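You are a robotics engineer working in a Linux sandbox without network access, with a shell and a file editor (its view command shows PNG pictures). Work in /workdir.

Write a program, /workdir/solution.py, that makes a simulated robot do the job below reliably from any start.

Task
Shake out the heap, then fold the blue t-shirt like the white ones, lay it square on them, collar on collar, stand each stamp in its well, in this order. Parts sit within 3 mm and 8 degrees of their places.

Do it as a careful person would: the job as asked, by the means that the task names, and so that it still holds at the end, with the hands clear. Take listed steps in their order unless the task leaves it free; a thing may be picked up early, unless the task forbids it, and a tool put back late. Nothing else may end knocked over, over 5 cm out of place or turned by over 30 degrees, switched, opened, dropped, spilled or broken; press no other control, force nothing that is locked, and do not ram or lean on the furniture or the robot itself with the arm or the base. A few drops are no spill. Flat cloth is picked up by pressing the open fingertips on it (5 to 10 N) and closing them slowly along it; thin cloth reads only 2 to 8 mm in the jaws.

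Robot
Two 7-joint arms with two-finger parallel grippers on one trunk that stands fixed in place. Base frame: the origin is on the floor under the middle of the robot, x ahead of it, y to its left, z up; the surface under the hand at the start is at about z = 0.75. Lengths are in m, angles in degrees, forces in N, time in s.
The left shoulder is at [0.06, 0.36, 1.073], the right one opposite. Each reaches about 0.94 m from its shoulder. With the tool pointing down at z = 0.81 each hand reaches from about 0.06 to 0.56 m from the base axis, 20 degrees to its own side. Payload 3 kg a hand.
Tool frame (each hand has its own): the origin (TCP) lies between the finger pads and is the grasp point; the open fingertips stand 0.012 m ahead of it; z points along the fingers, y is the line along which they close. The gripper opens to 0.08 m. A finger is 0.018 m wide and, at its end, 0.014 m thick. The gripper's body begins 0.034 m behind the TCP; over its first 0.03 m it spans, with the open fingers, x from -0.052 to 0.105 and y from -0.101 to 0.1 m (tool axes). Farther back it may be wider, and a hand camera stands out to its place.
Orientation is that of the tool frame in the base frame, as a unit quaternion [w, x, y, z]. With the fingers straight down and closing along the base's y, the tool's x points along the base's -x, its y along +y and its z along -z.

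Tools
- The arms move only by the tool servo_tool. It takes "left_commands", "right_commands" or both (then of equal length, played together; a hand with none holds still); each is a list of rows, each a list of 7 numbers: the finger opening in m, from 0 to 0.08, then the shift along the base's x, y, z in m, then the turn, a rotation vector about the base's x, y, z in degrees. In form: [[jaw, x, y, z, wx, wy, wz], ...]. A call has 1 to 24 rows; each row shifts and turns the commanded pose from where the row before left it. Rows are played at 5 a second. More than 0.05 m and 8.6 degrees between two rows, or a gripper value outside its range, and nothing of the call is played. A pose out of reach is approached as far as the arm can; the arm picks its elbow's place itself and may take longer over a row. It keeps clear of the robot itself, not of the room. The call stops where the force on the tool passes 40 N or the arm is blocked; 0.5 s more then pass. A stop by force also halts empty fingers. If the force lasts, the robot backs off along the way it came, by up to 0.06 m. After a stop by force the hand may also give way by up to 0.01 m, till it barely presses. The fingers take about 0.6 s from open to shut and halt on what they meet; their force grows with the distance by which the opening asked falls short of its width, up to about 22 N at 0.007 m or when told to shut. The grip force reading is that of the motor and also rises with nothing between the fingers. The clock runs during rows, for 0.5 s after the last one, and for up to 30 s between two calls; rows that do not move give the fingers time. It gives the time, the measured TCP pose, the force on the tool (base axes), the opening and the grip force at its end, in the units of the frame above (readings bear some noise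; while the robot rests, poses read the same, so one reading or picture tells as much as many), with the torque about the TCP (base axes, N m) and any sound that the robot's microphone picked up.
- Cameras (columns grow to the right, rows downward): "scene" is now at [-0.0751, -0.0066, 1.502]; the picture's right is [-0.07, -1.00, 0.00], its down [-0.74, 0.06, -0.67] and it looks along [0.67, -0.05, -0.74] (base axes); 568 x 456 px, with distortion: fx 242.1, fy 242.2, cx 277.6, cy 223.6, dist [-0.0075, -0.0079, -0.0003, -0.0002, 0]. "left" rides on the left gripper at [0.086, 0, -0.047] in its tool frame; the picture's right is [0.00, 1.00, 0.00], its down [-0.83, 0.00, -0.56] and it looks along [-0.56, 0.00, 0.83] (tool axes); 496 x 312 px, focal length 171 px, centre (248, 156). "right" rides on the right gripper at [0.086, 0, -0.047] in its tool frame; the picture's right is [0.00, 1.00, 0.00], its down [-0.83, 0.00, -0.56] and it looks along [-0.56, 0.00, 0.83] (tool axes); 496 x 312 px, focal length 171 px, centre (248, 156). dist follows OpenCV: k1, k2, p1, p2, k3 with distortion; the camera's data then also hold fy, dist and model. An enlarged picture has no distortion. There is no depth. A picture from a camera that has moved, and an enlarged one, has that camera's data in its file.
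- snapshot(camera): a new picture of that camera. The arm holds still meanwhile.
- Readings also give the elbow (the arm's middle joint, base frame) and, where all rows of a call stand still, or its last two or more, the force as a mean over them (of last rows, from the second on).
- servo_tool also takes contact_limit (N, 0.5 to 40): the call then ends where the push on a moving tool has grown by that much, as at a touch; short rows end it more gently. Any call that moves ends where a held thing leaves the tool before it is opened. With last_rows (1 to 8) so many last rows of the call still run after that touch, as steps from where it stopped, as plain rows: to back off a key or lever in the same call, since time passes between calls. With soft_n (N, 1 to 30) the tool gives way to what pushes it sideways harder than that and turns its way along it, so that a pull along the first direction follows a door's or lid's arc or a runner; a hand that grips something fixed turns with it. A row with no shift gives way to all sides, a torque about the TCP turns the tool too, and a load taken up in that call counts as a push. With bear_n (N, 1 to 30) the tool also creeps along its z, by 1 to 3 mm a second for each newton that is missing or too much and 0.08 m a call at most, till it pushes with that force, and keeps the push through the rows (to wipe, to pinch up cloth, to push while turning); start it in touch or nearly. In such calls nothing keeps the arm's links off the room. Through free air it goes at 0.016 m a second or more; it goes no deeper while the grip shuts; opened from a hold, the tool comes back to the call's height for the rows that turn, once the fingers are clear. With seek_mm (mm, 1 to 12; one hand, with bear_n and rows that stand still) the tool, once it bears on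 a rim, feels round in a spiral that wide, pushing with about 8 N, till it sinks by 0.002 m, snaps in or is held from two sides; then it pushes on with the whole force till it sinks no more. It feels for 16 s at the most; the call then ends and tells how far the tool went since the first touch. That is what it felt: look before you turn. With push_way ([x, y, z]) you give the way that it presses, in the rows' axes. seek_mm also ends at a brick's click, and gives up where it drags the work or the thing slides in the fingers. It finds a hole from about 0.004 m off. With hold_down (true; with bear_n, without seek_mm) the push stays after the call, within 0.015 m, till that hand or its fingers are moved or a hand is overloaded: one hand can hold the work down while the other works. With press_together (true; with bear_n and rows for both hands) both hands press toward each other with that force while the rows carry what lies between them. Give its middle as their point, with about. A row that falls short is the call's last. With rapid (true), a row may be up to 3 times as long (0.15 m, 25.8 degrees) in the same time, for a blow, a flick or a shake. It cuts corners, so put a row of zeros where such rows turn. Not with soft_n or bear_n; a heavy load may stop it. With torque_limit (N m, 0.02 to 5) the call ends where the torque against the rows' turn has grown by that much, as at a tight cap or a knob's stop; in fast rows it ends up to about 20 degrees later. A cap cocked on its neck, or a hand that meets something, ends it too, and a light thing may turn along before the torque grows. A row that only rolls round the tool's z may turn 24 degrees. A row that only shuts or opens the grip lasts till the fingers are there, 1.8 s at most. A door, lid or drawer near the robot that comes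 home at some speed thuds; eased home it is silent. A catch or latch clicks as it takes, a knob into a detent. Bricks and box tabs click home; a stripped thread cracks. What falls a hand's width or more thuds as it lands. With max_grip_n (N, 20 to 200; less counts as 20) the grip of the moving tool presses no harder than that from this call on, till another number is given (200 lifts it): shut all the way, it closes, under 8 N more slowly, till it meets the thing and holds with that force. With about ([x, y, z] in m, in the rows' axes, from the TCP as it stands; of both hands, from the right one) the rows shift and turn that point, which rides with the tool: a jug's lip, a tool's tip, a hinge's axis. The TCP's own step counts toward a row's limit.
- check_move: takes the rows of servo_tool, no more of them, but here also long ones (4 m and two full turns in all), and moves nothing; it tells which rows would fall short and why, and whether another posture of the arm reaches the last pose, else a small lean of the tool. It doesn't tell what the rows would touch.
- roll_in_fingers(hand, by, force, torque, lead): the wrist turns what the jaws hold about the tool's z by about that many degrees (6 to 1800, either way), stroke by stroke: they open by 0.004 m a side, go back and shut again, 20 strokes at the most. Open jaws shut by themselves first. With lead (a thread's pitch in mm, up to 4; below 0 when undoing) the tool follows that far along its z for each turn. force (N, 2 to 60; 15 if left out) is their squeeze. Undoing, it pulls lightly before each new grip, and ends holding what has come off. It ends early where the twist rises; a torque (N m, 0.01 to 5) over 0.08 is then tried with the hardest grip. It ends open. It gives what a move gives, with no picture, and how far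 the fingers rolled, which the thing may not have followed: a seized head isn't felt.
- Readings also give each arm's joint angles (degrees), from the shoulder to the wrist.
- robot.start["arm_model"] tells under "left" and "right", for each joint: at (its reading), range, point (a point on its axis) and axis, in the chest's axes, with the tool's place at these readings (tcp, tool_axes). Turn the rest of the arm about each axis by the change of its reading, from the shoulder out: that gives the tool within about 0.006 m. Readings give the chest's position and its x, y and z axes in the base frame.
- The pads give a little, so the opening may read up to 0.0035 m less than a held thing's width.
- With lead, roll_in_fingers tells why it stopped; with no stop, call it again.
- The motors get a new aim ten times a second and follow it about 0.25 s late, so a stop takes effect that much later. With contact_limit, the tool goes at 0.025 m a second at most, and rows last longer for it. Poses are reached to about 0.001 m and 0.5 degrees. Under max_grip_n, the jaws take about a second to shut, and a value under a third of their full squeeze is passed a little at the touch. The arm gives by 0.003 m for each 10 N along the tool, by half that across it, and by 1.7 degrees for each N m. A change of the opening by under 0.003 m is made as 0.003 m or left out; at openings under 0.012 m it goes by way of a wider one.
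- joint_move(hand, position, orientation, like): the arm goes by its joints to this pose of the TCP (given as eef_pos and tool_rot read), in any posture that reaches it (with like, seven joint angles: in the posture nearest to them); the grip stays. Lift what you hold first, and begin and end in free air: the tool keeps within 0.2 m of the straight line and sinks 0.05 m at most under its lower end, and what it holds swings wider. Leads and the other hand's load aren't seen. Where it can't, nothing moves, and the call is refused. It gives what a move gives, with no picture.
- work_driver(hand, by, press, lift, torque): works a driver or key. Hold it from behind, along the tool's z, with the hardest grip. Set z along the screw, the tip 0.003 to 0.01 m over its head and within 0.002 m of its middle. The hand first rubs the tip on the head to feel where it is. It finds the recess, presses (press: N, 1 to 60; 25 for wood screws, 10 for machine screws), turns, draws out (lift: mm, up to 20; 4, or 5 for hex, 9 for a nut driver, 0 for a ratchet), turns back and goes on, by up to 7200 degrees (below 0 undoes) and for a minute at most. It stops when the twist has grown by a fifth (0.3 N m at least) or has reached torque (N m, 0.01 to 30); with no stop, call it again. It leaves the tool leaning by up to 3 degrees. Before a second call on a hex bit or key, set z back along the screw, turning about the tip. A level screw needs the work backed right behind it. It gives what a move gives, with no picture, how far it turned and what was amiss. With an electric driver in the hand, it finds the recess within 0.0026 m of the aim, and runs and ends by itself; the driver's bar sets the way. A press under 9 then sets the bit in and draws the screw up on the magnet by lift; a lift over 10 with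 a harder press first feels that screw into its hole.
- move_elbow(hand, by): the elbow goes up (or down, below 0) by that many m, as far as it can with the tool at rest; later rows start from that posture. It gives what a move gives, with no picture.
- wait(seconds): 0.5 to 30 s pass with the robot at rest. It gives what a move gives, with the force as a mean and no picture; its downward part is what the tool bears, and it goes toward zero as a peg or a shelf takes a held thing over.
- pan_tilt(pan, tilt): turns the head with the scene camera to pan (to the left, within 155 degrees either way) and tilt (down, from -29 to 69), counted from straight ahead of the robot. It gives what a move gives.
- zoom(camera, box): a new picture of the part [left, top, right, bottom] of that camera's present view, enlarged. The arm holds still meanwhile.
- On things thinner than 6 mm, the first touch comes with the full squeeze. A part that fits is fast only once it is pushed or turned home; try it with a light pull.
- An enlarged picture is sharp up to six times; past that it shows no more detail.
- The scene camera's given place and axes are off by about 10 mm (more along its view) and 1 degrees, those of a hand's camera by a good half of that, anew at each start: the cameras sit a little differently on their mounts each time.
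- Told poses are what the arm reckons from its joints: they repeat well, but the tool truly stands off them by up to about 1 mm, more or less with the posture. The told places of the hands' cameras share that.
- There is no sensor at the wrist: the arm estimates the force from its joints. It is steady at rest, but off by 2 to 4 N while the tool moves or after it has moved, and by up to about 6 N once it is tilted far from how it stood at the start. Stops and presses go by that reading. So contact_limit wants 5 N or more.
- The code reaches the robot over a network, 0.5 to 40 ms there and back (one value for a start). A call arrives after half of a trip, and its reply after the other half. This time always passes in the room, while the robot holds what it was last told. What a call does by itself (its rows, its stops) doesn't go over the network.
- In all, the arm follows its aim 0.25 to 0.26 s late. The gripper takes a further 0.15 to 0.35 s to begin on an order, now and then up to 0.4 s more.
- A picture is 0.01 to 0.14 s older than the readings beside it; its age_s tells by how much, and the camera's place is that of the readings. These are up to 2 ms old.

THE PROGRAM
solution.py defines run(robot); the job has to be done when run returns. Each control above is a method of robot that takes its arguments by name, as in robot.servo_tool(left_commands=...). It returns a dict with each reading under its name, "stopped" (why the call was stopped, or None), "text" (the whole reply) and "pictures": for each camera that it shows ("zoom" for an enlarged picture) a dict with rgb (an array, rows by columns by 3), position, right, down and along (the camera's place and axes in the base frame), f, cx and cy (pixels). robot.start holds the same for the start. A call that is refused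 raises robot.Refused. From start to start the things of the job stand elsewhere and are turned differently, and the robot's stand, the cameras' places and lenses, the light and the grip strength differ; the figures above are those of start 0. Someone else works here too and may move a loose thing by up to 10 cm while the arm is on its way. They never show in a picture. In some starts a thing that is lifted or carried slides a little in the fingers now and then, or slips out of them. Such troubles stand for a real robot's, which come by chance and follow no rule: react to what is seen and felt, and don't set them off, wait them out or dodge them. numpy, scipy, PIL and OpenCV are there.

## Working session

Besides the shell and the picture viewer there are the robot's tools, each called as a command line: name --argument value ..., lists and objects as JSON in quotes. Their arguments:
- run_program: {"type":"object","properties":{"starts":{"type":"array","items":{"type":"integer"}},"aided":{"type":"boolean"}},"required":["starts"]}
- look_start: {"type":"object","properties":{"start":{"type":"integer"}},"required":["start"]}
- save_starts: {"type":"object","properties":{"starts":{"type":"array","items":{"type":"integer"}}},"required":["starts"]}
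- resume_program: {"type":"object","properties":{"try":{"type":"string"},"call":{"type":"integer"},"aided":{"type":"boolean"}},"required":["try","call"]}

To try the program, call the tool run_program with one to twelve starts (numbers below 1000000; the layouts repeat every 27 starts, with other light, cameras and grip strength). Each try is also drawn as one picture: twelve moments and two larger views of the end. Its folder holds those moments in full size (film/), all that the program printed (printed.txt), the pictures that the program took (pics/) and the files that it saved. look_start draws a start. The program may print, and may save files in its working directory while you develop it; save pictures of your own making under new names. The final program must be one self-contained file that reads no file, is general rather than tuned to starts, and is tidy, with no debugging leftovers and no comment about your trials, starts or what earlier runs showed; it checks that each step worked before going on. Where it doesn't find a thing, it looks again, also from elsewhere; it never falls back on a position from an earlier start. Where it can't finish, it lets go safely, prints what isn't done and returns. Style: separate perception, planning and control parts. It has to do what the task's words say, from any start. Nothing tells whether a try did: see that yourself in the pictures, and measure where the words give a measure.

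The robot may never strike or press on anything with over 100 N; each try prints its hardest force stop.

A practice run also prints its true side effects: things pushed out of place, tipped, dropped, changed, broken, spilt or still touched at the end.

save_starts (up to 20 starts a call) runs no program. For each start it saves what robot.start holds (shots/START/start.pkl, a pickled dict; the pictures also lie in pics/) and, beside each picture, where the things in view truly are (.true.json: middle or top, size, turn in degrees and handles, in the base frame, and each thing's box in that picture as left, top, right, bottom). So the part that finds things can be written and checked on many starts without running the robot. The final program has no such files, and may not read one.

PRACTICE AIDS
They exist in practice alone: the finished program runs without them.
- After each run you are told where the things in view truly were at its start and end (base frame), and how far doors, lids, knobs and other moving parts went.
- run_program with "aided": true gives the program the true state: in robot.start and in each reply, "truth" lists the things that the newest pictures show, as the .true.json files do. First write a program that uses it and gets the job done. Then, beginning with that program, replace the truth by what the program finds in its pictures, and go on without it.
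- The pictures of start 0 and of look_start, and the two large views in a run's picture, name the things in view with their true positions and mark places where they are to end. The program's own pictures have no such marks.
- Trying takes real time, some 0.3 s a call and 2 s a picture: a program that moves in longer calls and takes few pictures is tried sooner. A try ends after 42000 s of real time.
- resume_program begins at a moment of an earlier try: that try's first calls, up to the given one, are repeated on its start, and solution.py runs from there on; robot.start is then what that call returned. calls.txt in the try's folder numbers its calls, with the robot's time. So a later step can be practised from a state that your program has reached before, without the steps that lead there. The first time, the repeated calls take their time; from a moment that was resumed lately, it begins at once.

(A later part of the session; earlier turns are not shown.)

```bash
cd /workdir; cat src/a_geom.py; sed -n 62,73p runs/025_start26/log.txt | cut -c1-420; echo; sed -n 62,68p runs/025_start33/log.txt | cut -c1-520; echo; sed -n 80,106p runs/025_start14/log.txt | cut -c1-520
```

```text
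from contextlib import contextmanager, suppress
from dataclasses import dataclass
from functools import cached_property
from itertools import accumulate, permutations, product

import cv2
import numpy as np
from numpy.lib.stride_tricks import sliding_window_view
from numpy.polynomial import Polynomial
from scipy import ndimage
from scipy.optimize import least_squares
from scipy.spatial.distance import cdist
from scipy.spatial.transform import Rotation
from scipy.stats import theilslopes

HANDS = ("left", "right")
SIDE = {"left": 1, "right": -1}
SHOULDER = {"left": np.array([0.06, 0.36, 1.073]), "right": np.array([0.06, -0.36, 1.073])}
CAMERA_IN_TOOL = np.array([0.086, 0.0, -0.047])
CAMERA_AXES = np.array([[0.0, 1.0, 0.0], [-0.829, 0.0, -0.559], [-0.559, 0.0, 0.829]]).T
UP = np.array([0.0, 0.0, 1.0])
TABLE = 0.75


def unit(v):
    v = np.asarray(v, float)
    return v / np.maximum(np.linalg.norm(v, axis=-1, keepdims=True), 1e-12)


def turn(vector):
    """Rotation matrix of a rotation vector in degrees."""
    return Rotation.from_rotvec(np.radians(vector)).as_matrix()


def turn_vector(matrix):
    return np.degrees(Rotation.from_matrix(matrix).as_rotvec())


def heading(v):
    return float(np.degrees(np.arctan2(v[1], v[0])))


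def direction(angle):
    return np.array([np.cos(np.radians(angle)), np.sin(np.radians(angle))])


def wrap(angle, period=360.0):
    return (angle + period / 2) % period - period / 2


def at_height(point, z):
    return np.array([point[0], point[1], z], float)


class Pose:
    """A hand's pose: az is the heading of its camera's side, lean raises that side, roll tips it sideways.

    With arrays in its fields it stands for many poses at once."""

    def __init__(self, p, az, lean=0.0, roll=0.0, jaw=0.08):
        self.p, self.az, self.lean, self.roll, self.jaw = np.array(p, float), az, lean, roll, jaw

    @property
    def R(self):
        angles = np.stack(np.broadcast_arrays(self.az, self.roll, -self.lean), axis=-1)
        axes = Rotation.from_euler("ZXY", angles.reshape(-1, 3), degrees=True).as_matrix() * [1, -1, -1]
        return axes.reshape(angles.shape + (3,))

    def but(self, z=None, by=(0, 0, 0), **changes):
        pose = Pose(**{**vars(self), **changes})
        pose.p += by
        if z is not None:
            pose.p[2] = z
        return pose

    def toward(self, other, s):
        mix = lambda a, b: a + (b - a) * s
        return Pose(mix(self.p, other.p), mix(self.az, other.az), mix(self.lean, other.lean),
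                    mix(self.roll, other.roll), other.jaw)

    def fitted(self, p, R):
        """The pose at p with orientation R, its heading counted on from this one's."""
        az, roll, lean = Rotation.from_matrix(R * [1, -1, -1]).as_euler("ZXY", degrees=True)
        return Pose(p, self.az + wrap(az - self.az), -lean, roll, self.jaw)
220/1599     plan 1.1 {'l': (-30, [28, 22, 16], []), 'r': (0, [0, 0, 0], [])}
227/1641     press {'l': ([0.4562, -0.2432, 0.7673], 4.0), 'r': ([0.7868, -0.2224, 0.765], 1.2)}
228/1657     press {'l': ([0.4563, -0.2432, 0.767], 5.7), 'r': ([0.7871, -0.2221, 0.7646], 4.3)}
230/1709     pinched {'l': 0.0046, 'r': 0.003}
242/1822   side 1 [ 0.81  -0.093  0.755] 176 [ 92.  95.  97. 100. 100.  97.  95.] 0
242/1822   side -1 [ 0.811 -0.098  0.755] 177 [164. 161. 161. 162. 201. 215. 177.] 2
242/1824     plan 2.1 {'r': (27, [28, 28, 28], []), 'l': (-3, [8, 8, 16], [-15])}
250/1880     press {'r': ([0.4653, 0.1087, 0.776], 2.4), 'l': ([0.7935, 0.0511, 0.7659], 2.6)}
250/1898     press {'r': ([0.4653, 0.1088, 0.7758], 4.2), 'l': ([0.7936, 0.051, 0.7658], 3.2)}
251/1913     press {'l': ([0.794, 0.0508, 0.7656], 6.8)}
253/1949     pinched {'r': 0.0035, 'l': 0.0025}
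261/2049    check: right hand would fall short: row 1 (row 1: joint 5, 6 at its end (1 is at the shoulder); short by 0.206 m and 16.0 degrees; another posture of the arm reaches the last pose)

212/1417   side 1 [ 0.844 -0.075  0.755] -180 [156. 157. 157. 159. 174. 201. 174.] 2
212/1419     plan 3.5 {'l': (-45, [34, 34, 34], []), 'r': (0, [0, 0, 8], [])}
220/1464     press {'l': ([0.5167, -0.2538, 0.7686], 4.8), 'r': ([0.8213, -0.2173, 0.7645], 5.5)}
226/1616     pinched {'l': 0.0047, 'r': 0.0028}
233/1741    !! 2 9 0.012 None left hand out of reach, approached as far as the arm can: row 4 (row 4: joint 5, 6 at its end (1 is at the shoulder); short by 0.074 m and 6.0 degrees l [0.555, 0.186, 0.935] w=0.0797 F=[0.3, -0.8, -0.7] q=[29, 22, -14, 109, -164, -32, -24] | r [0.82, -0.11, 0.86] w=0.0177 F=[-0.5, -1.0, -0.6] q=[10, 59, 15, 62, -18, 54, -154]
234/1742    !! 0 6 0.062 None left hand out of reach, approached as far as the arm can: row 1 (row 1: joint 5, 6 at its end (1 is at the shoulder); short by 0.062 m and 5.0 degrees l [0.556, 0.198, 0.938] w=0.0797 F=[0.9, -0.9, -0.5] q=[27, 21, -15, 109, -163, -33, -25] | r [0.82, -0.11, 0.86] w=0.0177 F=[0.1, -1.1, 0.2] q=[10, 59, 15, 62, -18, 54, -154]
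234/1742 TROUBLE a hand could not follow its path

262/2325 place [ 0.825 -0.125  0.755] edge 0.4680000000000003
273/2432   open 0.84
273/2432     print 0
273/2432 OPEN
273/2432   side 1 [ 0.826 -0.12   0.755] -179 [ 150.  155.  155.  155.  162.  206. -146.] 2
273/2434     plan 3.7 {'l': (1, [34, 40, 22], []), 'r': (1, [8, 8, 8], [])}
282/2479     press {'l': ([0.4878, -0.3173, 0.7678], 4.2), 'r': ([0.8087, -0.2598, 0.7665], 4.1)}
288/2612     pinched {'l': 0.0042, 'r': 0.0029}
302/2790   side 1 [ 0.827 -0.132  0.755] 178 [83. 88. 91. 92. 94. 95. 90.] 0
302/2790   side -1 [ 0.828 -0.133  0.755] 179 [160. 159. 158. 159. 172. 207. 179.] 2
302/2792     plan 10.2 {'l': (-31, [28, 40, 34], [15, 15, 15]), 'r': (-16, [16, 0, 0], [15, 15, 15, 15, 15, 15, 15])}
310/2815     press {'l': ([0.5279, 0.0591, 0.7751], 0.2), 'r': ([0.8043, 0.0092, 0.7738], 13.2)}
311/2827     press {'l': ([0.5277, 0.059, 0.7742], 1.8)}
311/2840     press {'l': ([0.5277, 0.059, 0.7741], 5.9)}
313/2877    !! 2 4 0.009 None left hand out of reach, approached as far as the arm can: row 3 (row 3: joint 6 at its end (1 is at the shoulder); short by 0.005 m and 3.0 degrees) l l [0.528, 0.054, 0.787] w=0.0035 F=[-1.8, 0.0, -1.6] q=[38, 37, -4, 139, 0, -33, -176] | r [0.803, 0.005, 0.775] w=0.0022 F=[1.2, -0.7, -1.6] q=[9, 77, 35, 51, -44, 48, -122]
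314/2893    !! 0 1 0.026 None left hand out of reach, approached as far as the arm can: row 1 (row 1: joint 6 at its end (1 is at the shoulder); short by 0.015 m and 9.0 degrees) l l [0.529, 0.053, 0.788] w=0.0035 F=[0.2, 1.8, -0.9] q=[38, 37, -4, 139, 0, -33, -176] | r [0.803, 0.004, 0.779] w=0.0022 F=[0.9, -0.1, -2.1] q=[5, 77, 38, 54, -41, 44, -125]
314/2893     pinched {'l': 0.0035, 'r': 0.0022}
318/2997     again {'r': 0.0015}
319/3012    !! 0 9 0.021 None left hand out of reach, approached as far as the arm can: row 1 (row 1: joint 6 at its end (1 is at the shoulder); short by 0.02 m and 4.0 degrees) le l [0.528, 0.051, 0.792] w=0.0035 F=[1.0, -0.7, 0.9] q=[37, 36, -2, 139, 3, -33, -179] | r [0.804, -0.003, 0.786] w=0.0015 F=[0.4, -0.6, -1.6] q=[5, 78, 40, 50, -37, 50, -129]
321/3045    !! 0 8 0.042 None left hand out of reach, approached as far as the arm can: row 1 (row 1: joint 6 at its end (1 is at the shoulder); short by 0.041 m and 8.0 degrees) l l [0.529, 0.049, 0.794] w=0.0035 F=[0.3, 0.6, -1.7] q=[36, 36, -2, 139, 2, -33, -178] | r [0.804, -0.008, 0.794] w=0.0015 F=[0.5, -1.2, -1.1] q=[5, 79, 42, 46, -34, 56, -133]
329/3087   side -1 [ 0.828 -0.131  0.755] -179 [159. 160. 163. 165. 207. 238. -50.] 2
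329/3089     plan 13.0 {'l': (16, [40, 46, 34], [-15, -15, -15, -15, -15, -15]), 'r': (-14, [16, 0, 0], [15, 15, 15, 15, 15, 15, 15])}
337/3124     press {'l': ([0.5268, 0.0741, 0.7763], 1.6), 'r': ([0.8058, 0.0105, 0.7737], 10.3)}
338/3138     press {'l': ([0.5269, 0.074, 0.776], 6.1)}
341/3202     pinched {'l': 0.0028, 'r': 0.0025}
343/3236    !! 6 9 0.009 None left hand out of reach, approached as far as the arm can: row 7 (row 7: the arm would meet the other arm; short by 0.01 m and 0.0 degrees) left joints l [0.529, -0.088, 0.842] w=0.0027 F=[0.3, 1.3, 0.3] q=[0, 45, 50, 114, -101, 48, -43] | r [0.803, -0.052, 0.801] w=0.0025 F=[0.6, -0.7, -2.2] q=[-144, -74, 144, 48, 56, 66, -166]
344/3254    !! 0 2 0.022 None left hand out of reach, approached as far as the arm can: row 1 (row 1: the arm would meet the other arm; short by 0.022 m and 0.0 degrees) left joint l [0.53, -0.095, 0.837] w=0.0027 F=[-0.3, 1.4, 1.1] q=[2, 46, 49, 112, -101, 48, -43] | r [0.805, -0.056, 0.801] w=0.0025 F=[0.3, -0.7, -1.8] q=[-142, -70, 146, 56, 53, 58, -167]
```

```bash
cd /workdir; cat dev/fin.py | head -40; python dev/fin.py 025 inspect 0 .15 .805 27 30 29 32 31 36 16 20 25; python dev/dep.py 025 2>&1 | tail -30
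```

```text
import sys
exec(open('dev/off.py').read())
run,tag,k,half,z=sys.argv[1],sys.argv[2],int(sys.argv[3]),float(sys.argv[4]),float(sys.argv[5]); ims=[]
for s in sys.argv[6:]:
    try: v=load(f'runs/{run}_start{s}',tag,k)
    except IndexError: continue
    t=v.truth and v.truth.get('blue t-shirt')
    o=shirt_outline([v],[0.6,-0.3],z,0.6,mask=shirt_mask); c=(o.min(0)+o.max(0))/2
    im,px=topdown(v,c,half,330,z)
    if t:
        for i,p in enumerate(t['own_corners']): cv2.putText(im,str(i),(px(p)[0]-4,px(p)[1]+4),0,.4,(0,0,255))
        cv2.circle(im,px(t['neck']),2,(0,0,255),-1)
    cv2.putText(im,s+(' %.3f'%t['top_z'] if t else ''),(3,14),0,.5,(0,0,255)); ims.append(im)
sheet(ims,6)
025 14 l az  1 w4.2/2.9 ext213 at 341,191 n  6 ->  79 hem  82 | l az-31 w3.5/2.2 ext210 at 303,186 n -9 -> 202/79 W 237 246 281
025 16 l az-45 w2.7/2.7 ext244 at 321,221 n  1 ->  70 hem  86 | l az 12 w2.4/3.0 ext220 at 314,201 n-13 -> 106/70 W 162 174 177
025 20 l az-30 w3.5/3.0 ext229 at 304,206 n  3 ->  76 hem  88 | r az 42 w3.0/3.5 ext221 at 323,196 n-11 ->  97/74 W 169 173 172
025 25 l az -1 w4.2/2.9 ext186 at 322,164 n -2 ->  90 hem  88 | l az-17 w3.8/3.2 ext210 at 315,186 n  6 ->  80/90 W 182 182 170
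025 26 l az-30 w4.6/3.0 ext191 at 354,165 n  3 ->  75 hem  89
025 27 l az-31 w4.5/3.2 ext193 at 346,167 n  1 ->  81 hem  87 | l az-34 w6.9/3.9 ext220 at 346,190 n -7 ->  77/88 W 168 170 165
025 29 l az-46 w3.4/5.0 ext223 at 304,200 n  3 ->  76 hem  89 | l az 11 w3.4/3.8 ext202 at 336,181 n-13 ->  89/82 W 161 173 172
025 30 l az-14 w5.6/3.2 ext206 at 318,180 n  0 ->  83 hem  88 | l az-16 w2.4/2.8 ext214 at 298,194 n -3 ->  87/90 W 165 182 178
025 31 l az-32 w4.6/3.0 ext199 at 341,173 n -2 ->  83 hem  96 | r az 10 w3.4/3.8 ext208 at 294,187 n -6 ->  91/82 W 167 169 174
025 32 l az-30 w3.8/2.9 ext201 at 283,177 n  2 ->  70 hem  82 | r az 27 w3.2/2.6 ext196 at 366,173 n-17 -> 101/76 W 169 180 177
025 33 
025 36 l az-30 w3.0/3.2 ext217 at 326,194 n  0 ->  82 hem  81
```

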